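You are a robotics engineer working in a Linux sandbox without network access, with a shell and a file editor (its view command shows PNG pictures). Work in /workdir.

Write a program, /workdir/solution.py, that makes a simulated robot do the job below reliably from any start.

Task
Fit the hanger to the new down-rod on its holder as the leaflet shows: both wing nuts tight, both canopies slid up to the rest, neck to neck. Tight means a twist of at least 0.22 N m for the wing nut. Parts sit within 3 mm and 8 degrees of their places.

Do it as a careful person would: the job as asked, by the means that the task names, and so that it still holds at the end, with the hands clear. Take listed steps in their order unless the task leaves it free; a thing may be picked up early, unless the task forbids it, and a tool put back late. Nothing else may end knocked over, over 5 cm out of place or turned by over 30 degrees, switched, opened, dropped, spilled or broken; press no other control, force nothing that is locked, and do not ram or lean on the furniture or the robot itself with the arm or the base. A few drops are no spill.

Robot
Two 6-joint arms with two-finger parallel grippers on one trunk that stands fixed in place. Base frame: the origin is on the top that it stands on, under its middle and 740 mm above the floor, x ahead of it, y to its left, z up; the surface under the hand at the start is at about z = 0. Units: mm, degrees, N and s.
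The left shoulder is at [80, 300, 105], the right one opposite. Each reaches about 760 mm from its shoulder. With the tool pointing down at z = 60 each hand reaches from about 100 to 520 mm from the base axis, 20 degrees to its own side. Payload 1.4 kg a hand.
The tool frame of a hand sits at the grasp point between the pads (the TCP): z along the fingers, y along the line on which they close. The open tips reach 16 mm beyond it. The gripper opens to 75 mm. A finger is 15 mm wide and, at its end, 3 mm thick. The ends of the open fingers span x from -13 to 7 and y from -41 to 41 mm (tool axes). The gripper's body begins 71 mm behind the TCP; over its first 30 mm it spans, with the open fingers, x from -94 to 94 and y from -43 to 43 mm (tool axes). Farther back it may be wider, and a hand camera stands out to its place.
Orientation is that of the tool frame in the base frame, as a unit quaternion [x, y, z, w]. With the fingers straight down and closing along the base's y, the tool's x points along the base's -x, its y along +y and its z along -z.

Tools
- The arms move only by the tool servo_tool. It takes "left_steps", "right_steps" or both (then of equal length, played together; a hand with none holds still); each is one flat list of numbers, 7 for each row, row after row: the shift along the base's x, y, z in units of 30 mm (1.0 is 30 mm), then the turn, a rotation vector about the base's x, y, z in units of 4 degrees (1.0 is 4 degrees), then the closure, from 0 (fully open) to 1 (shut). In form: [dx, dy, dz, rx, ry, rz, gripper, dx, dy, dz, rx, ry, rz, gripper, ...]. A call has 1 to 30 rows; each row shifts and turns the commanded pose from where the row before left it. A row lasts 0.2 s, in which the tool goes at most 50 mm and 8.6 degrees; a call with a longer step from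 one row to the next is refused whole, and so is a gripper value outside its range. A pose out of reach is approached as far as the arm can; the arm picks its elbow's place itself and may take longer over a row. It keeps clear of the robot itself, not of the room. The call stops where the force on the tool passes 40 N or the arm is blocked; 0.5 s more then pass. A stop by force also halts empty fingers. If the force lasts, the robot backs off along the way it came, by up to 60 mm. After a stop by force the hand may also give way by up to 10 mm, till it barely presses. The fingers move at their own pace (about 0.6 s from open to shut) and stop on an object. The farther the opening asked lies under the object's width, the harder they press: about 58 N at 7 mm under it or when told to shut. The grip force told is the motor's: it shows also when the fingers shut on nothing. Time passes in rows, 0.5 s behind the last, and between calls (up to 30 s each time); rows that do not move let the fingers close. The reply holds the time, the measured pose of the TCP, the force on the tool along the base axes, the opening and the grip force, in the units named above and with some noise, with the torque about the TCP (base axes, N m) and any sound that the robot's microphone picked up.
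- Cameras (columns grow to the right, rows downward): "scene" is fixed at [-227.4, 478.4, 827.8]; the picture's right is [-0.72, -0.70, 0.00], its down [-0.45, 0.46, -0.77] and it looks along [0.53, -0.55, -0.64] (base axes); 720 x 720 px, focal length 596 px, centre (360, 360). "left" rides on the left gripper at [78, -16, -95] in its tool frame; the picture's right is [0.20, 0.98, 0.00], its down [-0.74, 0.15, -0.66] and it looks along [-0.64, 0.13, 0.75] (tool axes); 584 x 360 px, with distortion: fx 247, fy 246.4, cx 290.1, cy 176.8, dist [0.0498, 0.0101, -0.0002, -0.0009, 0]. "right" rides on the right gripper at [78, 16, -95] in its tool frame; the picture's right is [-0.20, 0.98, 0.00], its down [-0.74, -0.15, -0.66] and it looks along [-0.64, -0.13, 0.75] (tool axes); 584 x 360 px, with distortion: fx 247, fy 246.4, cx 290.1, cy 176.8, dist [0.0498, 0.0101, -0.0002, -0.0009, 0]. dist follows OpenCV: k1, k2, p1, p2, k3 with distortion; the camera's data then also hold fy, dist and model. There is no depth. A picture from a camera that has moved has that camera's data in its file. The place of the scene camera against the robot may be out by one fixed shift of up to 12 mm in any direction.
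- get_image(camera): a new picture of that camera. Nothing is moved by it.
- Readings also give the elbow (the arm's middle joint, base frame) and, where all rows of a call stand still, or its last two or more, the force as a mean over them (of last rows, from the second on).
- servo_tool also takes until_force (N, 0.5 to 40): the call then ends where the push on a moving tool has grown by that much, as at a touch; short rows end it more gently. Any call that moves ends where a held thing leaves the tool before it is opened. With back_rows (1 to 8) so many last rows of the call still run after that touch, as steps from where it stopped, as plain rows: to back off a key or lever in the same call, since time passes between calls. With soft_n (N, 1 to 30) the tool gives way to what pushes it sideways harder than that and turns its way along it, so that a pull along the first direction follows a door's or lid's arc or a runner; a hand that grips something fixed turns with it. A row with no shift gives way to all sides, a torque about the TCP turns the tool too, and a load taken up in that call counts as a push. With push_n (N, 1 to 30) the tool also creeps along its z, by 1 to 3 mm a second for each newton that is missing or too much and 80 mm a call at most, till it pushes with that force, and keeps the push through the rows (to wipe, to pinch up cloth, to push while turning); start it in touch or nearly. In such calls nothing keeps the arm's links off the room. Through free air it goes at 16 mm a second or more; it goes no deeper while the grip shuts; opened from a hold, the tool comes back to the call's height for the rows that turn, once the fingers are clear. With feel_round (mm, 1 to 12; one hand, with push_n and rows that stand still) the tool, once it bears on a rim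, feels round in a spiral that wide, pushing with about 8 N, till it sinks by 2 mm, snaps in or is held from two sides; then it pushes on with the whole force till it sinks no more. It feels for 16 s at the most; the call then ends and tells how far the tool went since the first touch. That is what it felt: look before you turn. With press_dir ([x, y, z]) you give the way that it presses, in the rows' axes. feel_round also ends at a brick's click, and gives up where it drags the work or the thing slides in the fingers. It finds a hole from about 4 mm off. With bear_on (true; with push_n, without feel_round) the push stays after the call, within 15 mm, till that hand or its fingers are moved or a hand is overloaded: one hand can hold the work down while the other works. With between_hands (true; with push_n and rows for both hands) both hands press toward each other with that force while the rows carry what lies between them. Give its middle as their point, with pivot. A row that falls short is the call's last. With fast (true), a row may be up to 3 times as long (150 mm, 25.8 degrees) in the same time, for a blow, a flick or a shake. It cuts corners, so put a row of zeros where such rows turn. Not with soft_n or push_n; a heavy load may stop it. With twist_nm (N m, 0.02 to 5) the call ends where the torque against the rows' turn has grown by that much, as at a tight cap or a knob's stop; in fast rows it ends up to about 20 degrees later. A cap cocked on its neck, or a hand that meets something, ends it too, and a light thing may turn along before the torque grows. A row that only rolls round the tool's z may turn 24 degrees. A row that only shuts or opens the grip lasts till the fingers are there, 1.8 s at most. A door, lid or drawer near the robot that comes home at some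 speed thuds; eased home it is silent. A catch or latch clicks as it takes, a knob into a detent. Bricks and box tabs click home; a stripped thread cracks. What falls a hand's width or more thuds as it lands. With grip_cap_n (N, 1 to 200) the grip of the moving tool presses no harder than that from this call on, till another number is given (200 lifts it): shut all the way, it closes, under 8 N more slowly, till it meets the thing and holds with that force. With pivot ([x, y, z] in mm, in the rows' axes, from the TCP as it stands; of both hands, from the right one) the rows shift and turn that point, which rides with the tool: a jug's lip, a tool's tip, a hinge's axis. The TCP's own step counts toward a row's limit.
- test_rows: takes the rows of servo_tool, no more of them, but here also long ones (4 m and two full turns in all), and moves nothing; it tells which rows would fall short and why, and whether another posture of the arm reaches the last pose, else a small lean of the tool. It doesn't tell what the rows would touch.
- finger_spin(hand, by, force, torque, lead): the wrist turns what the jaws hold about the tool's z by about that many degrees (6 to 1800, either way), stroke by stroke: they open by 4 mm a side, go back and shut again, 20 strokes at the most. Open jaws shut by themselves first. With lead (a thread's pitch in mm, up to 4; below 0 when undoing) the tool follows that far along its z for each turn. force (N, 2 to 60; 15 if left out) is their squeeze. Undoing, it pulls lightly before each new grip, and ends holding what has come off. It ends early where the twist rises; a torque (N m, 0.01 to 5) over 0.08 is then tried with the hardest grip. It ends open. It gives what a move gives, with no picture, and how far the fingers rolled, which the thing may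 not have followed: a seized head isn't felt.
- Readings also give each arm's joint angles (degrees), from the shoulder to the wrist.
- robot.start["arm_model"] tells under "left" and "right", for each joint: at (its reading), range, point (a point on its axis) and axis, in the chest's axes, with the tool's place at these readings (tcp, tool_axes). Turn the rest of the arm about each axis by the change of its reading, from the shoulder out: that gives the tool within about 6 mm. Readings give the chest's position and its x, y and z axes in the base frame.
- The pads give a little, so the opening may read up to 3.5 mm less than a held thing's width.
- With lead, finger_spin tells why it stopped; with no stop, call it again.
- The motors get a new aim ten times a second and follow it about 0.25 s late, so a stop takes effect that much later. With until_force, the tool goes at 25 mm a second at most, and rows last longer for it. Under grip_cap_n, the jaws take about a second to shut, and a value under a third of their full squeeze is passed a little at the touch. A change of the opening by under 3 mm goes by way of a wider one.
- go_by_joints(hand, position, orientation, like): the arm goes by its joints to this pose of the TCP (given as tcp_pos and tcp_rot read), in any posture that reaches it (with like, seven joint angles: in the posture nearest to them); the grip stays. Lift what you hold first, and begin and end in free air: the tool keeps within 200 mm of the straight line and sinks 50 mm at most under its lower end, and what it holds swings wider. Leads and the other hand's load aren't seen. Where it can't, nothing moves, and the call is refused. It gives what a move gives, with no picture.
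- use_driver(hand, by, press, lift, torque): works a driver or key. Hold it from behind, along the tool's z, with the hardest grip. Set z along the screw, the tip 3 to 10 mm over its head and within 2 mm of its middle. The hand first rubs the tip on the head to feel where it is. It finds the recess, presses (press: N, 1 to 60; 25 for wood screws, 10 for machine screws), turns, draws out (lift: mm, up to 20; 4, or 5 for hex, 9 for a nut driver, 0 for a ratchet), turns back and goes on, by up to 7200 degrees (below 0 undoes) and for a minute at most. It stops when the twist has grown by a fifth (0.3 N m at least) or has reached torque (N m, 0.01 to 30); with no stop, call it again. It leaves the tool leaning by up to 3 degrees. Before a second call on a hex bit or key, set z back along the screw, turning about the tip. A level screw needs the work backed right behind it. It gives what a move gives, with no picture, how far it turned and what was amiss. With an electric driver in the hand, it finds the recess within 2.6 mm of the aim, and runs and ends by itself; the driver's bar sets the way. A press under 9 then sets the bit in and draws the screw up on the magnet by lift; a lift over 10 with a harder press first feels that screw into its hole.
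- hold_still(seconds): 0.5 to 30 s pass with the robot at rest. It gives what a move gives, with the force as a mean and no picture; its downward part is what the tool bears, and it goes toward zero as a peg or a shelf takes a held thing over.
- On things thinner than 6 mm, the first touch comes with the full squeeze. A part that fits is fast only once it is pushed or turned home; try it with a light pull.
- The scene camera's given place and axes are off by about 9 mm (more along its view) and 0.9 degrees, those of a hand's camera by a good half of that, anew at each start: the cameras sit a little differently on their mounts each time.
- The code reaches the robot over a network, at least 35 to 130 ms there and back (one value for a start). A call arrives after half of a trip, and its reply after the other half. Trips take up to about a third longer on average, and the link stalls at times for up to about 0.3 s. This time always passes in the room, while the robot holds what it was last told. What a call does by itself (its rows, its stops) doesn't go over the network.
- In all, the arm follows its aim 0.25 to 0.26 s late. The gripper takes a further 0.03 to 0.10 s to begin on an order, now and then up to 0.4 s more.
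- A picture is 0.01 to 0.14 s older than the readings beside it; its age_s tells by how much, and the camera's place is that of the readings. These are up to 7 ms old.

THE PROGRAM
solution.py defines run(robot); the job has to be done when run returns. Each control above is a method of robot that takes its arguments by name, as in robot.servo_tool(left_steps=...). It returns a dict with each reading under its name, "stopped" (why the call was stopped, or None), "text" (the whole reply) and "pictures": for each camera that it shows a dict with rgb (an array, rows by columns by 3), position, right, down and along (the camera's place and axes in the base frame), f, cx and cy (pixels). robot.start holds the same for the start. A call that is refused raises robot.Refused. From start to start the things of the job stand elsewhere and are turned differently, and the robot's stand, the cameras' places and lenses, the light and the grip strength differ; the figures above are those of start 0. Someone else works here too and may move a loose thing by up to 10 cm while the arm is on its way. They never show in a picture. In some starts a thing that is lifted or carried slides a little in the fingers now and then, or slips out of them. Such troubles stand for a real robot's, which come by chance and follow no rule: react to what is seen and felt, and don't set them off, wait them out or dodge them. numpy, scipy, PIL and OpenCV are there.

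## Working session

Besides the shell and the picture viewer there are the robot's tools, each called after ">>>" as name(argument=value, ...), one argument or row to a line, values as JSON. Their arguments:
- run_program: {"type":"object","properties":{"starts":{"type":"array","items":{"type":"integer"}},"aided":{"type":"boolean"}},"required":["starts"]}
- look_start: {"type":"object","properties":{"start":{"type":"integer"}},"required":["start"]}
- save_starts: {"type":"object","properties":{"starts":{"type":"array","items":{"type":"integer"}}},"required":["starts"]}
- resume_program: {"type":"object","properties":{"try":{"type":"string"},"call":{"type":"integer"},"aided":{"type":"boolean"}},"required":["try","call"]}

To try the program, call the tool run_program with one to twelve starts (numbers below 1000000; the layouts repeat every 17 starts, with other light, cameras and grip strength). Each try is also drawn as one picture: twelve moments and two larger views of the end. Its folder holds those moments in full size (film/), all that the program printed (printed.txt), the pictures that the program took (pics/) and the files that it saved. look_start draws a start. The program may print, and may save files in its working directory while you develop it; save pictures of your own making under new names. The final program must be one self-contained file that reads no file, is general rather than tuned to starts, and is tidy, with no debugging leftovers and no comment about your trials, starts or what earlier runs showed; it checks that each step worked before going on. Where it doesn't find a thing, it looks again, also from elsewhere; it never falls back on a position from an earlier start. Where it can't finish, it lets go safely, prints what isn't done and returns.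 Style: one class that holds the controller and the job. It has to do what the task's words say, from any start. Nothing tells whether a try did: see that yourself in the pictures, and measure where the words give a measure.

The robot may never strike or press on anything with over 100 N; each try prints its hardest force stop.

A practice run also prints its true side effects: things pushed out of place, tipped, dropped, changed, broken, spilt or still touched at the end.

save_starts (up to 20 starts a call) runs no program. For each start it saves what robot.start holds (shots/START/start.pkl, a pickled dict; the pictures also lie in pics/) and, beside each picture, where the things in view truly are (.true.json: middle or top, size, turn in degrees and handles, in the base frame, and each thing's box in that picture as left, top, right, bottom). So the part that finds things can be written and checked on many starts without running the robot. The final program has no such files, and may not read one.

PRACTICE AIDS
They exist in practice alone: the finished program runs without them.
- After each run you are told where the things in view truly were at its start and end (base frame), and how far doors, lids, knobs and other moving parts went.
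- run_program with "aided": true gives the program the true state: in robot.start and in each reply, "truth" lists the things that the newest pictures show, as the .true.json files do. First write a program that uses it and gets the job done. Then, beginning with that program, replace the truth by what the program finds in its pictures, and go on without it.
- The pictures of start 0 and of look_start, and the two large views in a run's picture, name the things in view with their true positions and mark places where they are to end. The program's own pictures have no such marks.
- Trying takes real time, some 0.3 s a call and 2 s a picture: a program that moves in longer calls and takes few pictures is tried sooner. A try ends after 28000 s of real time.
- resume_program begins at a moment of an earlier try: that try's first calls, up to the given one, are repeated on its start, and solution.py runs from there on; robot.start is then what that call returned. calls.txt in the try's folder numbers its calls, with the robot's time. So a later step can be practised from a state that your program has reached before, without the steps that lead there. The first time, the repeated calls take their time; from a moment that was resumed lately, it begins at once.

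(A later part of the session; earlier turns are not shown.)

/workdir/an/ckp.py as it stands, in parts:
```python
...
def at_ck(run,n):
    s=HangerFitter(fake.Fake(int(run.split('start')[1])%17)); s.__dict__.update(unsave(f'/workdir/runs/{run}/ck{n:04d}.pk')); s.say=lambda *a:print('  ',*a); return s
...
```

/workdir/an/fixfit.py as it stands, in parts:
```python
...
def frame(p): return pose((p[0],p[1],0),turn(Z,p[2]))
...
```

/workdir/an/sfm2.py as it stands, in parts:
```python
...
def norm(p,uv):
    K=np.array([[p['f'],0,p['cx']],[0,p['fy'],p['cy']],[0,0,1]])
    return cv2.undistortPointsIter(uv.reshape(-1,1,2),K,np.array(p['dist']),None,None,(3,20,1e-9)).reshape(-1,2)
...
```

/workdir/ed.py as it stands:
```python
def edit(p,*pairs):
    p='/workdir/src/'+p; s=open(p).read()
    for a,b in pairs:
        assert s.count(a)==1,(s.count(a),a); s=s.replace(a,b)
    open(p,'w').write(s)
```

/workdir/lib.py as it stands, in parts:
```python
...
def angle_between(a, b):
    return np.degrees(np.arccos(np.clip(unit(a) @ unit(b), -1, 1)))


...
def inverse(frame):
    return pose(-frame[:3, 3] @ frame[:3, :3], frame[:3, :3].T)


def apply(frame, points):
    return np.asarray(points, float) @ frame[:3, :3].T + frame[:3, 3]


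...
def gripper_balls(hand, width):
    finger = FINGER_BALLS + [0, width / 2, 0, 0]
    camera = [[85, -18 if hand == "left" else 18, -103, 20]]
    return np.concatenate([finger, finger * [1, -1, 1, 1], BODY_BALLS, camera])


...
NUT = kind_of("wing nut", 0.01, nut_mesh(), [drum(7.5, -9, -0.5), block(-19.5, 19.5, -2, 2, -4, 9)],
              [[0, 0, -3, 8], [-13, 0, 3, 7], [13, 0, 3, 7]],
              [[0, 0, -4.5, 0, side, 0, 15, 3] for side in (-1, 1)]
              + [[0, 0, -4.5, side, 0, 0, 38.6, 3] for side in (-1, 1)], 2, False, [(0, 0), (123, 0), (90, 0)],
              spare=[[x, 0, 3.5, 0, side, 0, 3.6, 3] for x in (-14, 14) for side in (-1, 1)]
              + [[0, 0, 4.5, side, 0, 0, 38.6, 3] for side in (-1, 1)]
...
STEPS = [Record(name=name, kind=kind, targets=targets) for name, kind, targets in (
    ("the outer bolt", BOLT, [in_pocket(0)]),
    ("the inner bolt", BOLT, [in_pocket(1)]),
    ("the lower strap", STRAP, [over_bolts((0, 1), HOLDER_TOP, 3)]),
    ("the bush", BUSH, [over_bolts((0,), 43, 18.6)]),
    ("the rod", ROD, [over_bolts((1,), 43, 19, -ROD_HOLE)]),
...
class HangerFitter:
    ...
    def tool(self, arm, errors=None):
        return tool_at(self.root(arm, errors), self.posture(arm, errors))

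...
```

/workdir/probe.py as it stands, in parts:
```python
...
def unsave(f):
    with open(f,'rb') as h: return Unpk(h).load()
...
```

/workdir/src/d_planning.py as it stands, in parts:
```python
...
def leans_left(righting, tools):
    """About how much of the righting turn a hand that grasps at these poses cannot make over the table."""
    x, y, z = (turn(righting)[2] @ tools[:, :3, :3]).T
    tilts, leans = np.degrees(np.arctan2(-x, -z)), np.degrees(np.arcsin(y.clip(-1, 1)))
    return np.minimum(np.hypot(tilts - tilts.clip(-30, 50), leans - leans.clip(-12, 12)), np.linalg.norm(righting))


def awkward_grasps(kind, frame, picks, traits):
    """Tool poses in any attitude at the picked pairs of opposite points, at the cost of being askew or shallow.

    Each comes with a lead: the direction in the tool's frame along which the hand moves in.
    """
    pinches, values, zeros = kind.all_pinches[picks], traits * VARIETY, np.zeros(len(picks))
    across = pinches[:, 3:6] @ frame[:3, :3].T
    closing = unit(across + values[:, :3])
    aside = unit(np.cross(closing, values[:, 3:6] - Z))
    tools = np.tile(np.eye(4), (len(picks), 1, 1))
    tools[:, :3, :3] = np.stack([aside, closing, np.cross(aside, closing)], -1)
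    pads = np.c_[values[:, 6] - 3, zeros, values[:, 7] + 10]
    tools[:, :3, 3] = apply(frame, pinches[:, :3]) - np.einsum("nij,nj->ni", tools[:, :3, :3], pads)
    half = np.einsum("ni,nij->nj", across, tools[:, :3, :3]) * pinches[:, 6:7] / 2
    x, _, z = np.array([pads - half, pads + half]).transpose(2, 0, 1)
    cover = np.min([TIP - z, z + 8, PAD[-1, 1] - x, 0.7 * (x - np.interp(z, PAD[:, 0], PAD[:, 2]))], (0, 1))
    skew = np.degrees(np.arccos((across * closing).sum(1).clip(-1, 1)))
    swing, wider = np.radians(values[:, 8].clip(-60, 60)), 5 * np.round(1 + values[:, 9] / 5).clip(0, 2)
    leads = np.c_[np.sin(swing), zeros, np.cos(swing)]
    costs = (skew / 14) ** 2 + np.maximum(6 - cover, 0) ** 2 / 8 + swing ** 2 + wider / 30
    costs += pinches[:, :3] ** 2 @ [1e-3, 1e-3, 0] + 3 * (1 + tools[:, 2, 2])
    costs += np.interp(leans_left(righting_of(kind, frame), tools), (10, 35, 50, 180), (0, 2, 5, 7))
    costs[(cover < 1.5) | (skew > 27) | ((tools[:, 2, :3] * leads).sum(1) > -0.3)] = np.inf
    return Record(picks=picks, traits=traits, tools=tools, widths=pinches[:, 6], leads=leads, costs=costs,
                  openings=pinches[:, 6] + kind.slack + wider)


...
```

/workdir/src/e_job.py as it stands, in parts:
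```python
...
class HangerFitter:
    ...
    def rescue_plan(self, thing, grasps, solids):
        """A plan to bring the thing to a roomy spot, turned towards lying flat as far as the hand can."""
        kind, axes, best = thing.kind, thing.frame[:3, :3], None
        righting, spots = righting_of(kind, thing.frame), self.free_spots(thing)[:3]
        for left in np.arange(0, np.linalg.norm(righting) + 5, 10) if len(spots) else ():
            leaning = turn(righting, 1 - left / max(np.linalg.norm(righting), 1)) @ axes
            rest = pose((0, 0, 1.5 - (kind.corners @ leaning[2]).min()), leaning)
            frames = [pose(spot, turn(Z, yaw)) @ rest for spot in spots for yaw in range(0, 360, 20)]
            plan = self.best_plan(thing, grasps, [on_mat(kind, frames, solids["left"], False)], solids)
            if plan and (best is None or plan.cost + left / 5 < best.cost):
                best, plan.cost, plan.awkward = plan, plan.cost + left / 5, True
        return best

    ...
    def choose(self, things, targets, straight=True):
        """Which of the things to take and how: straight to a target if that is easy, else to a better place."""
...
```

```bash
cd /workdir; sed -n 893,1184p src/e_job.py
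```

```text
    def lose(self, thing):
        """Forget where a part is."""
        self.watch(None)
        self.things = [other for other in self.things if other is not thing]
        self.fitted = [None if other is thing else other for other in self.fitted]
        self.last_seen, self.searching = thing.frame[:3, 3], True

    # ---- seeing parts closely ----

    def watch(self, thing):
        """Carry this thing's pose along with the arms' errors from now on."""
        self.watched = thing
        self.doubt[WATCHED, :] = self.doubt[:, WATCHED] = 0
        if thing:
            self.doubt[WATCHED, WATCHED] = thing.spread @ thing.spread.T

    def refine(self, arm, thing, view, leeways=(0.0, 2.5), least=0.33):
        """Improve a resting thing's pose from the arm's newest view; False where it is not seen there."""
        if thing is not self.watched:
            self.watch(thing)
        slopes = -self.camera_slopes(arm, thing.frame[:3, 3])
        slopes[:, WATCHED] = np.eye(6)
        around, before, best = self.scenery([thing]), thing.frame, None
        for leeway in leeways:
            doubt = self.doubt.copy()
            doubt[WATCHED, WATCHED] += spread_of(leeway, leeway, 0.3 * leeway, leeway, leeway, 3 * leeway) ** 2
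            spread = root_of(slopes @ doubt @ slopes.T + VIEW_NOISE ** 2)
            found = locate([view], thing.kind, thing.frame, spread, around)
            self.last = found  #dev
            if found.support > 6 and found.share > (best[0].share + 0.15 if best else least * thing.kind.contrast):
                best = found, slopes, spread, doubt
            if found.share > 0.62 * thing.kind.contrast:
                break
        if best:
            self.absorb(*best)
            thing.frame = unspun(thing.kind, thing.frame, before)
            view.camera = self.tool(arm) @ arm.mount
        return best is not None

    def look_at(self, arm, thing):
        """Look at a part that the hand is closing in on; it is missing where it should show and does not."""
        view = self.look(arm)
        if not self.refine(arm, thing, view):
            line = outline(view, thing.kind.mesh, thing.frame, self.scenery([thing]), spacing=2)
            if line and len(line.points) > 15:
                self.misses.append((thing.kind, thing.frame[:3, 3]))
                raise Missing(thing)
        return view

    def refine_grip(self, arm, view):
        """Measure how the load lies in the fingers, which it may have slid between; False where it is not seen."""
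        load, kind = arm.load, arm.load.thing.kind
        fingers = finger_mesh(arm.width)
        around = joined(fingers, box(-900, 900, -900, 900, 300, 301, OTHER))
        close = Record(rgb=view.rgb, lens=view.lens, camera=arm.mount, hidden=None, fields={})
        band = np.zeros(view.rgb.shape[:2], np.uint8)
        band[int(project(close, [[-5, -40, -60], [-5, 40, -60]])[:, 1].min()) - 12:] = 1
        for pixel in outline(close, fingers, np.eye(4), placed(kind.mesh, load.grip), spacing=1).pixels:
            cv2.circle(band, tuple(pixel.round().astype(int).tolist()), 1, 1, -1)
        close.hidden = band
        found = locate([close], kind, load.taken, about_pinch(load.taken, load.doubt), around)
        moved_on = not np.array_equal(load.doubt, GRIP_DOUBT)
        self.fits = [found]  #dev
        for scale in (1, 2.5):
            if found.share < 0.85 * load.share / scale ** 0.5:
                doubt = widened(load.doubt, scale * SLIDE, WOBBLE * (kind is CANOPY))
                slid = locate([close], kind, load.taken, about_pinch(load.taken, doubt), around)
                self.fits.append(slid)  #dev
                if (slid.support > 1.1 * found.support + 4 and slid.share > max(found.share + 0.1, 0.6 * load.share)
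                        and is_pinched(kind, slid.frame, load.width)):
                    found, moved_on = slid, True
        if found.share < 0.25 * kind.contrast:
            return False
        load.grip, load.spread = unspun(kind, found.frame, load.grip), found.spread
        if moved_on and found.share > 0.6 * load.share:
            load.taken, load.doubt = load.grip, GRIP_DOUBT
        if kind is ROD and not is_pierced(self.tool(arm) @ load.grip):
            close.hidden = view.hidden
            rolled = rolled_to_holes([close], load.grip)
            if rolled is not load.grip:
                self.say("ROLLED", difference(inverse(load.grip) @ rolled, np.eye(4)))  #dev
                load.taken = load.grip = rolled
        load.share = max(found.share, 0.9 * load.share)
        self.carry_along(arm, self.tool(arm))
        return True

    @staticmethod
    def may_hold(arm, width):
        """Whether the opening allows for a thing of this width; the pads give, so a thin one does not show."""
        return width < 4 or max(width - 7, 0.8) < arm.width < width + 3

    def check_load(self, arm):
        """Look at the load and measure how it lies in the fingers."""
        view = self.look(arm)
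        if not (self.may_hold(arm, arm.load.width) and self.refine_grip(arm, view)):
            raise Trouble(f"the {arm.load.thing.kind.name} has slipped")
        return view

    def measure_carriers(self, arm, view, way):
        """Find how the bolts stand in their pockets or, for what goes along it, how the rod lies."""
        for thing, play in [(self.rod, ROD_PLAY)] if way is Y else [(bolt, BOLT_PLAY) for bolt in self.bolts if bolt]:
            thing.spread = widened(thing.spread * 0.5, play)
            self.watch(thing)
            self.refine(arm, thing, view, leeways=(0.0,), least=0.4)
        self.watch(None)

    def check_bolts(self, arm):
        """Look from higher up whether the bolts, which nothing holds yet, still stand in their pockets."""
        tool = self.tool(arm)
        self.hover(arm, shifted(tool, 20 * Z))
        view = self.check_load(arm)
        for bolt in filter(None, self.bolts):
            found = locate([view], BOLT, bolt.frame, widened(BOLT_PLAY, 2 * VIEW_NOISE), self.scenery([bolt]))
            if found.total > 15 and found.share < 0.25:
                raise Missing(bolt)
        self.hover(arm, tool)

    def washer_is_on(self, goal):
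        """A washer hardly shows on the strap from above, so look for its rim from the side."""
        for view in islice(self.views_of(goal[:3, 3], 130, 200, slant=52), 3):
            contrast = rim_contrast(view, goal[:3, 3], WASHER.radius)
            self.say("washer rim", contrast, angle_between(goal[:3, 3] - view.camera[:3, 3], -Z))  #dev
            if contrast > 0.07:
                return True
        return False

    # ---- picking up and putting down ----

    def grasp(self, plan):
        """Close in on the plan's part by sight and take hold of it; False where it does not lie as planned."""
        arm, thing, kind, opening = plan.arm, plan.thing, plan.thing.kind, plan.opening
        self.park(self.other(arm))
        arm.closure = 1 - opening / OPEN
        self.travel(arm, backed(thing.frame @ plan.hold, 40, plan.lead))
        for distance in (min(kind.radius / 3 + 7, 18), 0):
            view = self.look_at(arm, thing)
            if kind is BOLT:
                thing.frame = find_flats([view], thing.frame, self.scenery([thing]))
            tool = thing.frame @ plan.hold
            if not self.can_reach(arm, tool, opening, thing, 3 + thing.replans):
                thing.replans += 1
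                return False
            if distance:
                self.hover(arm, backed(tool, distance, plan.lead))
        self.glide(arm, backed(tool, 3, plan.lead))
        self.glide(arm, shifted(tool, -1.3 * Z * (kind is STRAP or kind is WASHER)), speed=2.5, still=1)
        self.shut(arm, min(kind.force, 20) if plan.awkward else kind.force)
        if not self.may_hold(arm, plan.width if not plan.awkward else 0) or arm.width > opening - 2:
            raise Missing(thing)
        grip = inverse(self.tool(arm)) @ thing.frame
        grip[1, 3] = inverse(plan.hold)[1, 3]
        self.watch(None)
        wobble = 2 if plan.awkward else kind is CANOPY
        arm.load = Record(thing=thing, grip=grip, taken=grip, spread=GRIP_DOUBT, share=0.9 * kind.contrast,
                          doubt=np.hypot(GRIP_DOUBT, wobble * WOBBLE), width=arm.width)
        arm.trimming = 0.35
        return True

    def lift_clear(self, arm, least):
        """Raise the load by this much, and above the bolts' ends if it is around or beside them."""
        corners = apply(self.tool(arm) @ arm.load.grip, arm.load.thing.kind.corners)
        near = np.linalg.norm(corners[:, None, :2] - [[0, 0], [0, -PITCH]], axis=2).min() < 15
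        self.back_off(arm, max(least, near * (BOLT_TOP + 15 - corners[:, 2].min())) * Z, speed=6)

    def pick_up(self, plan):
        """Grasp the plan's part and lift it clear; False where a new plan is needed."""
        arm = plan.arm
        self.say("PLAN", plan.thing.kind.name, arm.name, plan.cost, plan.target.entry, plan.awkward, plan.width, plan.lead, plan.goal[:3, 3], plan.target.sweep)  #dev
        if not self.grasp(plan):
            return False
        if plan.awkward:
            tool = self.tool(arm)
            way = self.way_free(arm, plan.thing, plan.thing.frame @ plan.hold, plan.lead, self.obstacles(arm))
            self.hover(arm, backed(tool, 40, plan.lead) if way is None else shifted(tool, way), speed=4)
            self.refine_grip(arm, self.look(arm))
        else:
            self.lift_clear(arm, 25)
            self.check_load(arm)
        return True

    def let_go(self, arm, frame, spread, opening):
        """Open the fingers on a load that rests at this frame, draw back and look whether it does."""
        thing = arm.load.thing
        self.set_jaws(arm, opening)
        thing.frame, thing.spread, arm.load = frame, spread, None
        self.back_off(arm, -40 * self.tool(arm)[:3, 2])
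        view = self.look(arm)
        if not self.refine(arm, thing, view):
            raise Missing(thing)
        return view

    def put_down(self, plan):
        """Set the load on the mat; one that is let go at a slant may fall either way and is sought anew."""
        arm, thing, goal = plan.arm, plan.thing, plan.goal
        self.travel(arm, shifted(goal, 18 * Z) @ (plan.hold if plan.awkward else inverse(arm.load.grip)))
        self.refine_grip(arm, self.look(arm))
        tool = shifted(goal, -0.7 * Z) @ inverse(arm.load.grip)
        if plan.awkward:
            tool = goal @ plan.hold
            goal = tool @ arm.load.grip
        balls = gripper_balls(arm.name, plan.width + thing.kind.slack)
        tool = shifted(tool, Z * max(0, -1 - (apply(tool, balls[:, :3])[:, 2] - balls[:, 3]).min()))
        self.glide(arm, tool, speed=3, still=2)
        thing.staged, opening = False, arm.width + thing.kind.slack
        if thing.kind is ROD:
            self.set_jaws(arm, arm.width + 5.5, still=4)
        self.let_go(arm, nearest_rest(thing.kind, goal), spread_of(2, 2, 0.3, 2, 2, 5), opening)
        if thing.kind is ROD:
            self.measure_roll(thing)
        elif plan.awkward and np.linalg.norm(righting_of(thing.kind, goal)) > 25:
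            self.lose(thing)

    def measure_roll(self, rod):
        """The rod may roll when it is let go, so see where its holes have got to."""
        self.watch(None)
        close = self.views_of_holes(rod.frame)
        found = close and find_holes(close, rod.frame, self.scenery([rod]))
        if not found or found.share < 0.4:
            raise Missing(rod)
        self.say("roll", difference(found.frame, rod.frame), found.share, angle_between(found.frame[:3, 2], Z))  #dev
        rod.frame, rod.spread = found.frame, seen_from(found.frame, spread_of(1.5, 1.5, 1.5, 3, 0.5, 0.8))

    def lay_aside(self, arm):
        """Put the load down wherever there is room for it, lying flat if the hand can."""
        thing, rests = arm.load.thing, arm.load.thing.kind.rests
        self.lift_clear(arm, 5)
        grasp = Record(holds=inverse(arm.load.grip)[None], widths=np.array([arm.width]), openings=np.zeros(1),
                       leads=Z[None], costs=np.zeros(1))
        solids, spots = self.obstacles(arm), self.free_spots(thing)

        def resting(rests, count, lift):
            frames = [pose(spot + lift * Z, turn(Z, yaw)) @ rest
                      for rest in rests for spot in spots[:count] for yaw in range(0, 360, 30)]
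            return self.plan(arm, thing, grasp, on_mat(thing.kind, frames, solids), solids)

        def plans():
            yield from (resting([rests[thing.kind is CANOPY]], 4, lift) for lift in (0, 3, 7))
            yield self.rescue_plan(thing, {arm.name: grasp}, dict.fromkeys(HANDS, solids))
            yield from (resting(rests, 8, lift) for lift in (0, 7, 15, 30))

        plan = next(filter(None, plans()), None)
        if plan is None:
            raise Trouble(f"there is no room to put the {thing.kind.name} down")
        self.say("PLAN aside", thing.kind.name, plan.cost, plan.awkward, plan.goal[:3, 3], plan.goal[:3, 2])  #dev
        self.put_down(plan)

    def shove(self, plan):
        arm, thing = plan.arm, plan.thing
        self.say("PLAN shove", thing.kind.name, arm.name, plan.cost, plan.shift, plan.opening)  #dev
        self.park(self.other(arm))
        arm.closure = 1 - plan.opening / OPEN
        self.travel(arm, shifted(thing.frame @ plan.hold, 35 * Z))
        height, eased = (thing.frame @ plan.hold)[2, 3], plan.shift - 6 * unit(plan.shift)
        for above in (12, 0):
            self.look_at(arm, thing)
            tool = thing.frame @ plan.hold
            tool[2, 3] = height
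            self.hover(arm, shifted(tool, above * Z), speed=4)
        for shift in (plan.shift, eased, eased + 40 * Z):
            self.glide(arm, shifted(tool, shift), speed=3 + shift[2] / 8, still=1)
        thing.frame = plan.goal
        self.lose(thing)

    def move(self, plan):
        """Carry out a plan that only takes a part to a better place."""
        if plan.target is None:
            self.shove(plan)
        elif self.pick_up(plan):
            if plan.awkward and np.linalg.norm(turn_of(plan.arm.load.grip @ plan.hold)) > 12:
                self.lay_aside(plan.arm)
            else:
                self.put_down(plan)
                plan.thing.staged = not plan.awkward

    def free_hand(self, arm):
        """Bring the hand into free air and empty it."""
        if arm.load:
            self.set_jaws(arm, 0)
            view = self.look(arm)
            thin = arm.load.width < 4
            if self.refine_grip(arm, view) and (thin or arm.width > 0.8) or not thin and arm.width > 1.5:
                arm.load.width = arm.width
                return self.lay_aside(arm)
            self.lose(arm.load.thing)
            arm.load = None
        if clearance(self.root(arm), self.posture(arm), self.balls(arm), self.obstacles(arm))[0] < 12:
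            if arm.width > 1:
                self.set_jaws(arm, max(arm.width + 4 * (arm.closure == 1), OPEN * (1 - arm.closure)))
            self.back_off(arm, -30 * self.tool(arm)[:3, 2], speed=6)

    # ---- fitting parts ----
```

```bash
cd /workdir; grep -n -i -B1 -A14 'def wing_nut\|^NUT' src/b_models.py | head -90; sed -n '/def nearest_rest(/,/^$/p' src/b_models.py; cat an/show.py; cat an/ckp.py
```

```text
317-                 force=12, tilt=22)
318:NUT = kind_of("wing nut", 0.01, nut_mesh(), [drum(7.5, -9, -0.5), block(-19.5, 19.5, -2, 2, -4, 9)],
319-              [[0, 0, -3, 8], [-13, 0, 3, 7], [13, 0, 3, 7]],
320-              [[0, 0, -4.5, 0, side, 0, 15, 3] for side in (-1, 1)]
321-              + [[0, 0, -4.5, side, 0, 0, 38.6, 3] for side in (-1, 1)], 2, False, [(0, 0), (123, 0), (90, 0)],
322-              spare=[[x, 0, 3.5, 0, side, 0, 3.6, 3] for x in (-14, 14) for side in (-1, 1)]
323-              + [[0, 0, 4.5, side, 0, 0, 38.6, 3] for side in (-1, 1)]
324-              + [[0, 0, -4.5, 0, side, 0, 15, 3] for side in (-1, 1)])
325-CANOPY = kind_of("canopy", 0.05, canopy_mesh(),
326-                 [drum(13.7, -26, -8), drum(24, -8, -3.5), drum(32, -3.5, 3), drum(40, 3, 26)],
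327-                 np.r_[np.c_[ring(circle(25, 10), 12), np.full(10, 17)], [[0, 0, -14, 17]]],
328-                 [], 24, False, [(0, 0), (56.7, 0), (180, 0)], holds=canopy_holds(), slack=12,
329-                 spare=pinches_round((-22, -17), 27, (3,))
330-                 + [[*39.2 * out, 23.5, *side * out, 0, 3, 3] for out in circle(1, 36) for side in (-1, 1)])
331-KINDS = (CANOPY, ROD, STRAP, REEL, WASHER, BOLT, NUT, BUSH)
332-
--
341-ROD_END = -PITCH - ROD_HOLE - 150.2
342:NUT_HEIGHT = 76.0
343-
344-
345-def target_of(frames, entry=0.0, marks=((0, 0, 0),), bolts=(), way=-Z, approach=18.0, sweep=0, care=1.0,
346-              any_way_round=True):
347-    """Where a part goes: it meets its place entry before home, going along way; marks are the mouths of its bores."""
348-    return Record(frames=frames, entry=entry, marks=np.array(marks, float), bolts=bolts, way=way, approach=approach,
349-                  sweep=sweep, care=care, any_way_round=any_way_round)
350-
351-
352-def on_mat(kind, frames, solids, any_way_round=True):
353-    """Those of the frames at which the part has room."""
354-    roomy = [frame for frame in frames if distances(solids, apply(frame, kind.surface[::20])).min() > 8]
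355-    return target_of(roomy, care=0, any_way_round=any_way_round)
356-
def nearest_rest(kind, frame):
    """How a part that is let go at this frame is likely to come to lie on the mat."""
    rests = np.concatenate([rest @ kind.symmetries for rest in kind.rests])
    rest = rests[(rests[:, 2, :3] @ frame[2, :3]).argmax()]
    return pose((*frame[:2, 3], rest[2, 3]), turn_onto(frame[:3, :3] @ rest[2, :3], Z) @ frame[:3, :3])

# usage: show.py run n1 n2 ... [r=half size mm] [full]   (overlay of load / nearest thing)
from common import *
from probe import unsave,origin
def view_of(run,n):
    v=unsave(f'/workdir/runs/{run}/v{int(n):04d}.pk'); v.rgb=cv2.imdecode(v.jpg,1); v.fields={}; c=v.camera; v.camera=inverse(v.tool)@c; v.hidden=gripper_mask(v,np.eye(4),v.width); v.camera=c; return v
def tile(run,n,r=30,size=300,full=False,overlay=True,at=None):
    v=view_of(run,n); v.hidden=None; F=placed(finger_mesh(v.width),v.tool); S=joined(BENCH_MESH,F)
    near=[t for t in v.things if np.linalg.norm(t.frame[:3,3]-v.tool[:3,3])<(400 if full else 100)+t.kind.radius]
    sp=3 if full else 2; P=joined(*[placed(t.kind.mesh,t.frame) for t in near]) if near else None
    L=[outline(v,P,np.eye(4),S,spacing=sp) if P else None,outline(v,F,np.eye(4),P,spacing=sp+1),None,outline(v,BENCH_MESH,np.eye(4),joined(F,P) if P else F,spacing=sp+1)] if overlay else []
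    if full: im=draw(v,L,size/584,gamma=.8)
    else: im=zoom(v,np.array(at,float) if at is not None else apply(v.tool,[0,0,18]),r,L,size=size,gamma=.8)
    cv2.putText(im,str(n),(3,14),0,.5,(0,0,255),1); return im
if __name__=='__main__':
    o=dict(a.split('=') for a in sys.argv[1:] if '=' in a); ims=[]; full='full' in sys.argv
    for a in sys.argv[1:]:
        if 'start' in a: run=a
        elif a.isdigit():
            for ov in ((0,1) if 'both' in sys.argv else (not 'plain' in sys.argv,)): ims.append(tile(run,a,float(o.get('r',30)),int(o.get('s',700 if full else 340)),full,ov,eval(o.get('at','None'))))
    cv2.imwrite('/workdir/tmp/a.png',grid(ims,int(o.get('c',2 if full else 4))))
from common import *
import os; os.chdir('/workdir/tmp')
import probe,fake
from probe import *
def at_ck(run,n):
    s=HangerFitter(fake.Fake(int(run.split('start')[1])%17)); s.__dict__.update(unsave(f'/workdir/runs/{run}/ck{n:04d}.pk')); s.say=lambda *a:print('  ',*a); return s
def blockers(s,arm,tool,balls,solids):
    root=s.root(arm); j,c=s.reach_costs(arm,tool[None]); fr=link_frames(root,j)
    P=np.r_[apply(tool,balls[:,:3]),np.concatenate([carried(fr[:,l],b)[0] for l,b in LINK_BALLS])]; R=np.r_[balls[:,3],np.concatenate([b[:,3] for l,b in LINK_BALLS])]
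    d=distances(solids,P)-R; m=np.unravel_index(d.argmin(),d.shape); tb=(P[:,2]-R)
    return f'c{c[0]:.1f} sol{m[0]} at {solids[m[0],:3].round()} ball{m[1]}/{len(balls)} {balls[min(m[1],len(balls)-1)].round()} d{d.min():.1f} table {tb.min():.1f} j {j[0].round()}'
```

```bash
cd /workdir; cat > an/t80.py <<'E'
from ckp import *
import glob
from show import view_of
for run in sys.argv[1:]:
    print(run)
    for f in sorted(glob.glob(f'/workdir/runs/{run}/v*.pk')):
        n=int(f[-7:-3]); v=unsave(f)
        for t in v.things:
            if t.kind is NUT and np.linalg.norm(t.frame[:3,3]-v.tool[:3,3])<25 and t.frame[2,3]>12:
                g=inverse(v.tool)@t.frame
                print(n,'slant %.0f'%angle_between(t.frame[:3,2],Z),'z %.0f'%t.frame[2,3],'tool z',v.tool[:3,2].round(2),'y',v.tool[:3,1].round(2),'nut axis in tool',g[:3,2].round(2),'x',g[:3,0].round(2),g[:3,3].round(1),'w %.1f'%v.width)
E
cd an; python t80.py 029_start1277 029_start1294; ls ../runs/029_start1277/ck*; grep -h 'wing nut' ../runs/028_start1192/printed.txt | head
```

```text
029_start1277
116 slant 122 z 44 tool z [-0.04  0.06 -1.  ] y [-0.84 -0.55  0.  ] nut axis in tool [ 0.89 -0.02  0.46] x [-0.02 -1.    0.01] [-9.1  0.2 11.6] w 38.2
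119 slant 79 z 25 tool z [-0.52  0.33 -0.78] y [ 0.58  0.81 -0.04] nut axis in tool [ 0.89 -0.05  0.46] x [-0.06 -1.    0.  ] [-8.5  0.1 12.1] w 38.0
148 slant 123 z 46 tool z [-0.05  0.03 -1.  ] y [-0.53 -0.85  0.  ] nut axis in tool [-0.8  -0.02  0.6 ] x [-0.01  1.    0.02] [ 2.7 -0.3 11.2] w 38.0
150 slant 80 z 27 tool z [ 0.48  0.54 -0.69] y [-0.75  0.66 -0.01] nut axis in tool [-0.81 -0.02  0.59] x [-0.02  1.    0.02] [ 2.7 -0.2 11.1] w 38.0
184 slant 124 z 48 tool z [-0.07 -0.08 -0.99] y [-0.77  0.64  0.  ] nut axis in tool [-0.88 -0.02  0.47] x [-0.03  1.   -0.01] [ 2.2  0.3 10.7] w 37.7
187 slant 70 z 27 tool z [-0.48 -0.56 -0.68] y [ 0.77 -0.64 -0.02] nut axis in tool [-0.89 -0.03  0.46] x [-0.03  1.   -0.01] [ 2.1  0.2 10.9] w 37.7
220 slant 123 z 48 tool z [-0.  0. -1.] y [ 0.74 -0.67 -0.  ] nut axis in tool [-0.83  0.    0.55] x [0. 1. 0.] [ 1.1 -0.1  9.5] w 38.1
222 slant 80 z 27 tool z [-0.45 -0.5  -0.73] y [ 0.74 -0.67  0.  ] nut axis in tool [-0.84  0.01  0.54] x [0.01 1.   0.  ] [ 1.  -0.1  9.4] w 38.1
029_start1294
116 slant 124 z 46 tool z [ 0.03 -0.05 -1.  ] y [0.89 0.46 0.01] nut axis in tool [-0.79  0.11  0.61] x [ 0.14  0.99 -0.01] [ 3.2 -0.6 10.3] w 37.8
118 slant 81 z 25 tool z [ 0.29  0.66 -0.69] y [-0.87  0.48  0.1 ] nut axis in tool [-0.79  0.11  0.6 ] x [ 0.13  0.99 -0.01] [ 3.2 -0.5 10.4] w 37.8
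150 slant 124 z 34 tool z [-0.2  -0.48 -0.86] y [-0.92  0.39  0.  ] nut axis in tool [-1.   -0.02  0.06] x [-0.02  1.   -0.01] [-0.5  0.3 14.2] w 38.0
153 slant 50 z 28 tool z [-0.46 -0.49 -0.74] y [ 0.74 -0.68 -0.01] nut axis in tool [-1.   -0.03  0.05] x [-0.03  1.   -0.01] [-0.7  0.3 14.2] w 38.0
184 slant 123 z 48 tool z [ 0.01  0.01 -1.  ] y [ 0.65 -0.76  0.  ] nut axis in tool [-0.84  0.03  0.54] x [0.04 1.   0.  ] [ 1.9 -0.2 10.2] w 37.8
186 slant 80 z 27 tool z [-0.5  -0.46 -0.74] y [ 0.66 -0.75  0.02] nut axis in tool [-0.85  0.03  0.53] x [0.04 1.   0.  ] [ 1.7 -0.3 10.2] w 37.8
215 slant 123 z 47 tool z [ 0.  0. -1.] y [ 0.67 -0.74  0.  ] nut axis in tool [-0.84 -0.    0.55] x [0.01 1.   0.02] [ 0.1 -0.  10.1] w 37.9
217 slant 81 z 25 tool z [-0.49 -0.46 -0.74] y [ 0.69 -0.73  0.  ] nut axis in tool [-0.84  0.    0.55] x [0.01 1.   0.01] [-0.2 -0.1 10. ] w 37.9
../runs/029_start1277/ck0107.pk
../runs/029_start1277/ck0138.pk
../runs/029_start1277/ck0174.pk
../runs/029_start1277/ck0209.pk
Setback with the outer wing nut: the wing nut is not where it should be.
Setback with the outer wing nut: the arm was stopped on its way.
Setback with the outer wing nut: the wing nut is not where it should be.
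```

```bash
cd /workdir; sed -n '/^TIP/,/^def finger_mesh/p' src/b_models.py | head -70; grep -n -A22 '^BENCH_SOLIDS' src/b_models.py; sed -n '/def nut_mesh(/,/^$/p' src/b_models.py;  sed -n '/def gripper_balls(/,/^$/p' src/b_models.py; sed -n '/def kind_of(/,/^$/p' src/b_models.py
```

```text
TIP = 16.0
OPEN = 75.0
# Sections of a finger: z, front x, back x, inner and outer face from the jaw's plane.
FINGER = np.array([[-56, 6.2, -86.0, 4.3, 24.0], [-44, 5.8, -63.0, 3.2, 20.9], [-32, 5.8, -47.9, 1.9, 15.9],
                   [-20, 5.7, -36.5, 1.1, 10.8], [-8, 5.4, -25.2, 0.0, 6.8], [4, 5.55, -15.9, 0.0, 4.7],
                   [12, 5.4, -9.1, 0.0, 3.4], [TIP, 5.1, -4.6, 0.0, 2.8]])
# The finger as it touches things: the pad's back corner stands out.
PAD = np.minimum(FINGER, [np.inf, np.inf, -10, np.inf, np.inf])
BODY_BALLS = np.concatenate([
    beads([-84, -36, -78], [-4, -36, -78], 16, 4), beads([-84, 36, -78], [-4, 36, -78], 16, 4),
    beads([-84, 0, -78], [-4, 0, -78], 16, 4), beads([-44, 0, -105], [-44, 0, -175], 36, 3),
    [[-80, 0, -105, 22]], beads([0, 0, -135], [55, 0, -115], 15, 3)])
LINK_BALLS = ((1, beads([0, 0, 170], [0, 0, 264], 48, 3)), (2, beads([-60, 0, 40], [-60, 0, 245], 42, 5)),
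              (3, np.r_[beads([-40, 0, 10], [0, 0, 74], 42, 3), beads([-45, 0, 74], [-70, 0, 74], 34, 2)]))


def finger_mesh(width):
160:BENCH_SOLIDS = np.r_[WOODEN_SOLIDS, ROOM_SOLIDS]
161-ROBOT_SOLIDS = np.concatenate([drum(55, 0, 60), block(-120, 35, -35, 35, 0, 1000)]
162-                              + [drum(60, 0, 150, pose((60, y, 0))) for y in (-300, 300)]
163-                              + [block(20, 100, y - 102, y + 102, 0, 5) for y in (-300, 300)])
164-
165-
166-# --------------------------------------------------------------------------
167-# The parts, each in a frame at its middle with z along its bore or shank
168-# --------------------------------------------------------------------------
169-
170-
171-def bolt_mesh():
172-    return joined(lathe([(0, -21), (7.45, -21), (7.45, -16.1), (0, -16.1)], STEEL, 6),
173-                  lathe([(3.85, -16.1), (3.85, 20.1), (3.1, 20.9), (0, 20.9)], STEEL, 14))
174-
175-
176-def strap_mesh():
177-    halves = [plate_with_hole(12.9, *sorted((0, side * 47)), -1.3, 1.3, circle(4.55, 16) + [0, side * PITCH / 2],
178-                              -1.3, STEEL) for side in (-1, 1)]
179-    return placed(joined(*halves), pose(rotation=turn(Z, 90)))
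180-
181-
182-def reel_mesh():
def nut_mesh():
    edge = np.array([[7.3, -7.8], [18.4, 0.1], [19.3, 5.7], [17.2, 8.8], [12.1, 8.2], [5.9, -0.7]])
    middle = edge * 0 + edge.mean(0)
    wing = loft([ring(middle, -1.8), ring(edge, -1.8), ring(edge, 1.8), ring(middle, 1.8)], BRASS)
    return joined(tube(7.55, 4.3, -8.7, -0.4, BRASS, 18),
                  *[placed(wing, pose(rotation=turn(Z, angle) @ turn(X, 90))) for angle in (0, 180)])

def gripper_balls(hand, width):
    finger = FINGER_BALLS + [0, width / 2, 0, 0]
    camera = [[85, -18 if hand == "left" else 18, -103, 20]]
    return np.concatenate([finger, finger * [1, -1, 1, 1], BODY_BALLS, camera])

def kind_of(name, mass, mesh, solids, balls, pinches, turns, flips, rests, spare=(), holds=(), slack=9, force=200,
            contrast=1.0, tilt=35.0, fuss=7.0):
    """turns and flips give the part's symmetry; rests are its tilts about x and y when it lies on a flat top.
```

View /workdir/start0/pics/000_scene.png

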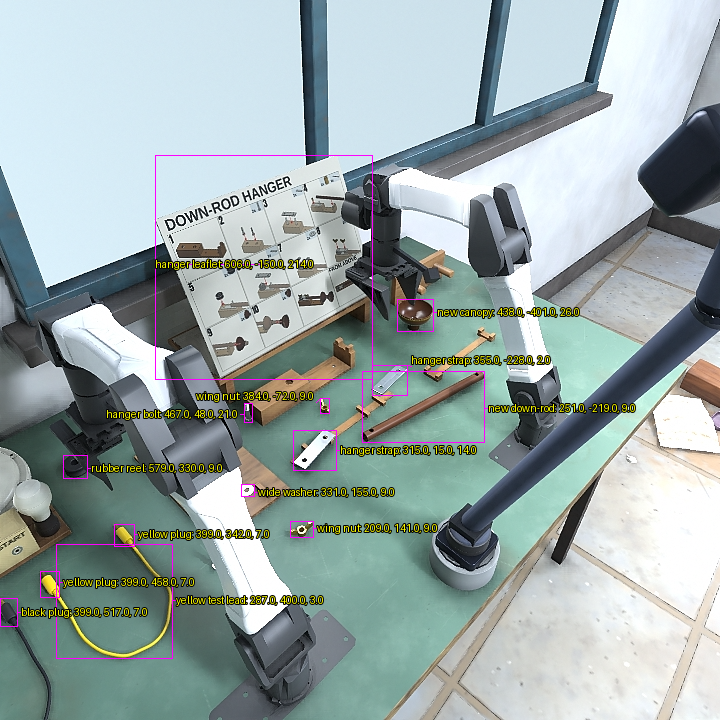

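```bash
cd /workdir; sed -n 272,404p src/e_job.py; sed -n 1442,1602p src/e_job.py
```

```text
    def send(self, arm, aims, still=0, **options):
        """Play a row for each aim, then rows that stand still. False where the robot stopped short."""
        rows, last = [], arm.aim
        for aim in aims:
            step = difference(aim, last)
            count = int(max(np.linalg.norm(step[:3]) / 48, np.linalg.norm(step[3:]) / 8.4)) + 1
            rows += [np.r_[step[:3] / 30 / count, step[3:] / 4 / count, arm.closure]] * count
            last = aim
        rows += [np.r_[np.zeros(6), arm.closure]] * still
        for first in range(0, len(rows), 30):
            steps = {arm.name + "_steps": np.concatenate(rows[first:first + 30]).tolist()}
            try:
                self.note(self.robot.servo_tool(**steps, **options))
            except self.robot.Refused as refusal:
                arm.aim, arm.trimming = arm.reading, 0.6
                raise Trouble(f"a move was refused: {refusal}") from refusal
            if self.reply["stopped"] or "out of reach" in self.reply["text"]:
                arm.aim, arm.trimming = arm.reading, 0.6
                return False
        arm.aim = last
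        return True

    def follow(self, arm, postures, still=0, **options):
        """Go through true postures, each joint's aim leading by what friction and the load's weight hold it back."""
        wanted = postures - self.joint_errors(arm, postures)
        wanted = postures - self.joint_errors(arm, wanted)
        if joint_margin(wanted[-1], ELBOW_RESERVE) < min(joint_margin(arm.joints, ELBOW_RESERVE), 0) - 2.5:
            raise Trouble("a place is out of reach")
        aims, last, play, way = [], arm.joints - arm.play * np.eye(6)[0], arm.play, np.zeros(6)
        for joints in wanted:
            moving = np.abs(joints - last) > LEAST_STEP
            way, last = np.where(moving, np.sign(joints - last), way), np.where(moving, joints, last)
            play = way[0] * BASE_PLAY if way[0] else play
            aims.append(joints + way * DEAD_BAND + play * np.eye(6)[0])
        if arm.load:
            aims -= gravity_torques(postures, [(6, arm.load.thing.kind.mass, arm.load.grip[:3, 3])]) / STIFFNESS
        arm.expected = tool_at(ROOTS[arm.name], wanted[-1] + play * np.eye(6)[0])
        arm.way = way  #dev
        aims = np.clip(aims, JOINT_LOW + 0.5 - ELBOW_RESERVE, JOINT_HIGH - 0.5)
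        return self.send(arm, tool_at(ROOTS[arm.name], aims), still, **options)

    def trim(self, arm):
        """At rest in free air: rows are relative, so take a share of the miss as an error in the aim kept track of."""
        miss = difference(arm.reading, arm.expected)
        arm.aim = nudged(arm.aim, arm.trimming * np.clip(miss, -4, 4))
        arm.trimming = max(arm.trimming / (1 + arm.trimming), 0.18)

    def other(self, arm):
        return self.arms[HANDS[arm.name == "left"]]

    def stand(self):
        return pose((*self.errors[:2], 0), turn(Z, self.errors[2]))

    def obstacles(self, arm, without=(), planning=False):
        """All that this arm must keep off; when planning, the other arm counts as parked."""
        other = self.other(arm)
        loads = [held.load.thing for held in self.arms.values() if held.load]
        things = [moved(thing.kind.solids, thing.frame) for thing in self.things
                  if not any(thing is skipped for skipped in (*without, *loads))]
        links = link_frames(self.root(other), other.parked if planning else self.posture(other))
        return np.concatenate([BENCH_SOLIDS, moved(ROBOT_SOLIDS, self.stand()), arm_solids(links), *things]
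                              + [UNSEEN] * (self.searching and not loads))

    def balls(self, arm):
        balls = gripper_balls(arm.name, arm.width)
        if arm.load:
            own = arm.load.thing.kind.balls
            balls = np.r_[balls, np.c_[apply(arm.load.grip, own[:, :3]), own[:, 3]]]
        return balls

    def travel(self, arm, goal):
        """Go to a tool pose through free air, the slower the nearer anything is, and come to rest there.

        An arm that was stopped on its last way takes another one.
        """
        root, balls, solids = self.root(arm), self.balls(arm), self.obstacles(arm)
        end, opening = joints_for(root, goal), arm.width if arm.load else OPEN * (1 - arm.closure)
        if clearance(root, end, gripper_balls(arm.name, opening), self.obstacles(arm, self.things))[0] < 0:
            raise Trouble("there is no room for the hand")
        paths = list(islice(free_paths(root, self.posture(arm), end, balls, solids, 22 + self.unsureness(arm),
                                       self.joint_errors(arm, arm.joints)), 1 + 5 * arm.stops))
        if not paths:
            raise Trouble("no free way")
        path = paths[-1]
        tools = tool_at(root, path)
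        lengths = np.linalg.norm(np.diff(carried(tools, balls), axis=0), axis=2).max(1)
        turns = np.linalg.norm(turn_of(tools[1:, :3, :3] @ tools[:-1, :3, :3].transpose(0, 2, 1)), axis=1)
        speeds = np.clip(8 + 1.2 * clearance(root, path, balls, solids), 10, 45)
        times = np.r_[0, np.cumsum(np.maximum(lengths / speeds[1:], turns / 7.5))]
        ramp = np.linspace(0, 1, int(times[-1]) + 4)[1:]
        ramp = np.cumsum(np.minimum(np.minimum(ramp, ramp[::-1]) * len(ramp) / 3, 1))
        postures = np.stack([np.interp(ramp / ramp[-1] * times[-1], times, column) for column in path.T], 1)
        if not self.follow(arm, postures, 3):
            arm.stops += not arm.load
            raise Trouble("the arm was stopped on its way")
        arm.stops = 0
        self.trim(arm)

    def park(self, arm):
        if np.abs(self.posture(arm) - arm.parked).max() > 5:
            self.travel(arm, tool_at(self.root(arm), arm.parked))

    def glide(self, arm, goal, speed=6.0, still=0):
        """Go straight to a tool pose, by speed millimetres a row."""
        step = difference(goal, self.tool(arm))
        count = int(max(np.linalg.norm(step[:3]), 2 * np.linalg.norm(step[3:])) / speed) + 1
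        postures = joints_for(self.root(arm), between(self.tool(arm), goal, count))
        if not self.follow(arm, postures, still):
            raise Trouble("the hand was stopped")
        self.carry_along(arm, self.tool(arm))

    def hover(self, arm, goal, speed=6.0):
        """Go straight to a tool pose in free air and come to rest there."""
        self.glide(arm, goal, speed, still=3)
        self.trim(arm)

    def back_off(self, arm, shift, speed=8.0):
        """Draw the hand away by this shift or, where the arm cannot go that way, as far in an upward one."""
        outward = unit((self.tool(arm) - self.root(arm))[:3, 3] * [1, 1, 0])
        for way in (shift, Z, Z - outward, Z + outward):
            with suppress(Trouble):
                return self.hover(arm, shifted(self.tool(arm), np.linalg.norm(shift) * unit(way)), speed)
        raise Trouble("the hand cannot draw back")

    def set_jaws(self, arm, opening, still=2, **options):
        arm.closure = float(np.clip(1 - opening / OPEN, 0, 1))
        self.send(arm, [], still, **options)

    def shut(self, arm, force):
        for _ in range(4):
            before = arm.width
            self.set_jaws(arm, 0, still=2, grip_cap_n=force)
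            if abs(arm.width - before) < 0.5 or self.reply[arm.name + "_gripper_force"] > 0.5 * min(force, 50):
    def fit_part(self, plan, number):
        """Bring the held part to its place; the part, where it is then seen to be home."""
        arm, thing, kind = plan.arm, plan.thing, plan.thing.kind
        if kind is NUT:
            self.start_nut(plan)
            self.tighten(plan)
            return thing
        try:
            self.engage(plan, (2.5, 5.5), (2.7, 2.7) if kind is BOLT else (3.3, 3.0), 3.2)
            view = self.slide_home(plan, 5.5)
        except Trouble:
            if arm.load and kind is CANOPY:
                self.glide(arm, self.tool_for(plan, -plan.target.approach), speed=4)
            raise
        if kind is CANOPY or not self.is_seated(plan):
            return None
        self.fitted[number] = thing
        self.measure_carriers(arm, view, -Z)
        if kind is WASHER and not self.washer_is_on(plan.goal):
            raise Missing(thing)
        return thing

    def advance(self, number):
        """Do the next thing that this step of the leaflet needs; the part, once it is fitted."""
        kind, targets = STEPS[number].kind, STEPS[number].targets
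        loose = [thing for thing in self.things if not self.is_fitted(thing)]
        own = [thing for thing in loose if thing.kind is kind]
        for thing in own:
            if thing.plan:
                self.retighten(thing)
                return thing
            if thing.hanging:
                return thing if is_home(thing, targets[0]) else self.push_canopy(thing, targets[0])
        in_the_way = next((thing for thing in loose if self.is_in_the_way(thing, kind)), None)
        if in_the_way:
            later = next(step.targets for step in STEPS if step.kind is in_the_way.kind)
            plan = self.choose([in_the_way], later, straight=False)
        else:
            plan = self.choose(list(filter(is_on_holder, own)) or own, targets)
        if plan is None:
            raise Trouble(f"no way was found to take the {(in_the_way.kind if in_the_way else kind).name}")
        if plan.target is None or not plan.target.entry:
            return self.move(plan)
        return self.fit_part(plan, number) if self.pick_up(plan) else None

    def look_over_holder(self, number):
        """After a part was lost at the holder: see whether it fell into place, and whether the bolts still stand."""
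        step = STEPS[number]
        goal = step.targets[0].frames[0]
        if step.kind is WASHER:
            if self.lacking(WASHER) and self.washer_is_on(goal):
                self.things.append(thing_of(WASHER, goal, BOLT_PLAY))
                self.fitted[number] = self.things[-1]
            return
        views = self.close_views(goal[:3, 3])
        for bolt in filter(None, self.bolts) if not self.fitted[2] else ():
            found = locate(views, BOLT, bolt.frame, widened(BOLT_PLAY, 2 * VIEW_NOISE), self.scenery([bolt]), 1)
            if found.total > 15 and found.share < 0.25:
                self.lose(bolt)
        if self.lacking(step.kind) and views and all(self.fitted[:number]):
            frames, spread = [goal], spread_of(0.8, 0.8, 0.6, 0.5, 0.5, 1)
            if step.kind is BOLT:
                frames = [find_flats(views, goal, self.scenery(), 1)]
            if step.kind is CANOPY:
                frames = [shifted(goal, -left * Y - Z) for left in np.arange(0, goal[1, 3] - ROD_END + 20, 16)]
                spread = spread_of(1, 6, 1, 4, 1, 3)
            found = max((locate(views, step.kind, frame, spread, self.scenery(), 1) for frame in frames),
                        key=lambda found: found.share)
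            self.say("landed?", found.share, found.total, found.frame[:3, 3])  #dev
            if found.share > 0.5 * step.kind.contrast ** 0.5 and step.kind is not NUT:
                self.things.append(thing_of(step.kind, found.frame, widened(found.spread, 3 * VIEW_NOISE)))
                self.things[-1].hanging = step.kind is CANOPY
                self.fitted[number] = None if step.kind is CANOPY else self.things[-1]

    def inspect(self):
        """Look over the finished work from a distance; a canopy that is not home counts as still to do."""
        for view in islice(self.views_of(np.array([0, -170, 70.0]), 270, 330), 1):
            for number in (-2, -1):
                canopy = self.fitted[number]
                canopy.spread = widened(canopy.spread, spread_of(0, 1.5, 0, 0, 0, 0))
                if self.refine(view.arm, canopy, view) and not is_home(canopy, STEPS[number].targets[0], 3):
                    self.fitted[number] = None

    def work(self):
        """Take the leaflet's steps in their order, setting right whatever goes wrong on the way."""
        tries = np.zeros(len(STEPS), int)
        while not all(self.fitted):
            number = [thing is None for thing in self.fitted].index(True)
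            tries[number] += 1
            if tries[number] > 20:
                raise Trouble(f"{STEPS[number].name} could not be fitted")
            try:
                self.checkpoint(STEPS[number].name)  #dev
                for arm in self.arms.values():
                    if arm.load or self.upset:
                        self.free_hand(arm)
                self.upset = False
                if self.last_seen is not None and distances(OVER_WORK, self.last_seen[None])[0, 0] < 0:
                    self.look_over_holder(number)
                    if self.fitted[number] or not all(self.fitted[:number]):
                        self.find_parts()
                        continue
                self.find_parts()
                thing = self.advance(number)
                if thing and thing.kind is NUT and number == 10:
                    self.retighten(self.fitted[9])
                self.fitted[number] = thing
                if all(self.fitted):
                    self.inspect()
            except SETBACKS as trouble:
                self.say("TROUBLE", type(trouble).__name__, trouble)  #dev
                if not isinstance(trouble, Trouble): self.say(__import__("traceback").format_exc())  #dev
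                self.troubles += 1  #dev
                if self.troubles > self.patience: raise  #dev
                print(f"Setback with {STEPS[number].name}: {trouble}.")
                self.upset = True
                if isinstance(trouble, Missing):
                    self.lose(trouble.thing)

    def get_ready(self):
        """Learn where the robot, its cameras and the parts are; an arm whose camera is of no use stays parked."""
        self.calibrate()
        self.find_stand()
        views = []
        for arm in self.workers[::-1]:
            self.park(self.other(arm))
            views += self.anchor(arm)
        if not views:
            raise Trouble("the holder is not seen")
        self.workers = [arm for arm in self.workers if any(view.arm is arm for view in views)]
        self.find_parts(views)

    def finish(self):
        """Empty the hands, take them clear of the work and tell what is left undone."""
        for arm in self.arms.values():
            with suppress(*SETBACKS):
                self.free_hand(arm)
            with suppress(*SETBACKS):
                if arm.load:
                    self.set_jaws(arm, arm.width + 10)
                    arm.load = None
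                    self.free_hand(arm)
            with suppress(*SETBACKS):
                if not all(self.fitted):
                    self.park(arm)
        undone = [step.name for step, thing in zip(STEPS, self.fitted) if thing is None]
        print("Not fitted: " + ", ".join(undone) if undone else "The hanger and both canopies are fitted.")

    def do_job(self):
        try:
            self.get_ready()
            self.work()
        except SETBACKS as trouble:
            if not isinstance(trouble, Trouble): self.say(__import__("traceback").format_exc())  #dev
            print("Stopped:", trouble)
        finally:
            self.finish()


def run(robot):
    HangerFitter(robot).do_job()
```

```bash
cd /workdir; python - <<'E'
from ed import edit
edit('d_planning.py',("tilts.clip(-30, 50)","tilts.clip(-36, 45)"),("(10, 35, 50, 180), (0, 2, 5, 7))","(10, 35, 55, 180), (0, 2, 12, 30))"))
edit('e_job.py',("""        for left in np.arange(0, np.linalg.norm(righting) + 5, 10) if len(spots) else ():
""","""        for left in np.arange(0, np.linalg.norm(righting) + 2, 3) if len(spots) else ():
            if best and best.cost < min(np.min(own.costs, initial=np.inf) for own in grasps.values()) + left / 2:
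                break
"""),("plan.cost + left / 5 < best.cost","plan.cost + left / 2 < best.cost"),("plan.cost + left / 5, True","plan.cost + left / 2, True"))
E
cat > an/t81.py <<'E'
from ckp import *
import time
for run,n in [('029_start1277',107),('029_start1277',138),('029_start1277',174),('029_start1277',209)]+[('029_start1294',int(f[-7:-3])) for f in sorted(__import__('glob').glob('/workdir/runs/029_start1294/ck*'))]:
    s=at_ck(run,n); t=[t for t in s.things if t.kind is NUT and t.frame[2,2]<0.5][0]; t0=time.time()
    p=s.choose([t],STEPS[9].targets)
    def tl(T): x,y,z=T[2,:3]; return '%.0f/%.0f'%(np.degrees(np.arctan2(-x,-z)),np.degrees(np.arcsin(y)))
    if p.target is None: print('shove'); continue
    a,b=t.frame@p.hold,p.goal@p.hold; g=inverse(p.hold)
    print(n,p.arm.name,'cost %.1f'%p.cost,'grasp',tl(a),'release',tl(b),'slant %.0f'%angle_between(p.goal[:3,2],Z),'tip pt',apply(g,[19.3,0,5.7]).round(1),apply(g,[-19.3,0,5.7]).round(1),'lowest %.1f %.1f'%tuple((apply(T,gripper_balls('left',38)[:,:3])[:,2]-gripper_balls('left',38)[:,3]).min() for T in (a,b)),'%.0fs'%(time.time()-t0))
E
cd an; python t81.py
```

```text
107 right cost 49.7 grasp 18/0 release -39/-4 slant 66 tip pt [ -2.8 -19.3  14. ] [ 0.6 19.1 13.2] lowest -1.1 5.1 17s
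138 left cost 25.1 grasp 47/2 release -43/0 slant 33 tip pt [  3.  -19.3  13.4] [ 3.9 19.3 14.2] lowest -0.1 3.7 15s
174 left cost 25.8 grasp 46/0 release -41/-0 slant 36 tip pt [  3.2 -19.3  13.4] [ 3.7 19.3 13.3] lowest 0.0 6.6 14s
209 right cost 25.4 grasp 47/1 release -40/-0 slant 36 tip pt [  3.4 -19.3  13.1] [ 3.9 19.3 13.3] lowest 0.0 6.4 15s
106 right cost 48.4 grasp 19/0 release -41/-3 slant 63 tip pt [ -3.  -19.3  14.2] [-1.1 19.2 13.5] lowest -1.2 6.9 17s
140 left cost 25.4 grasp 46/0 release -41/-1 slant 36 tip pt [  2.9 -19.3  13.1] [ 3.6 19.3 12.6] lowest -0.4 6.0 17s
173 right cost 25.5 grasp 46/0 release -41/1 slant 36 tip pt [  3.1 -19.3  12.2] [ 2.7 19.3 12.9] lowest -0.8 6.1 16s
204 right cost 26.8 grasp 46/0 release -41/3 slant 36 tip pt [  4.5 -19.2  11.5] [ 3.1 19.3 13.1] lowest -0.4 4.5 16s
```

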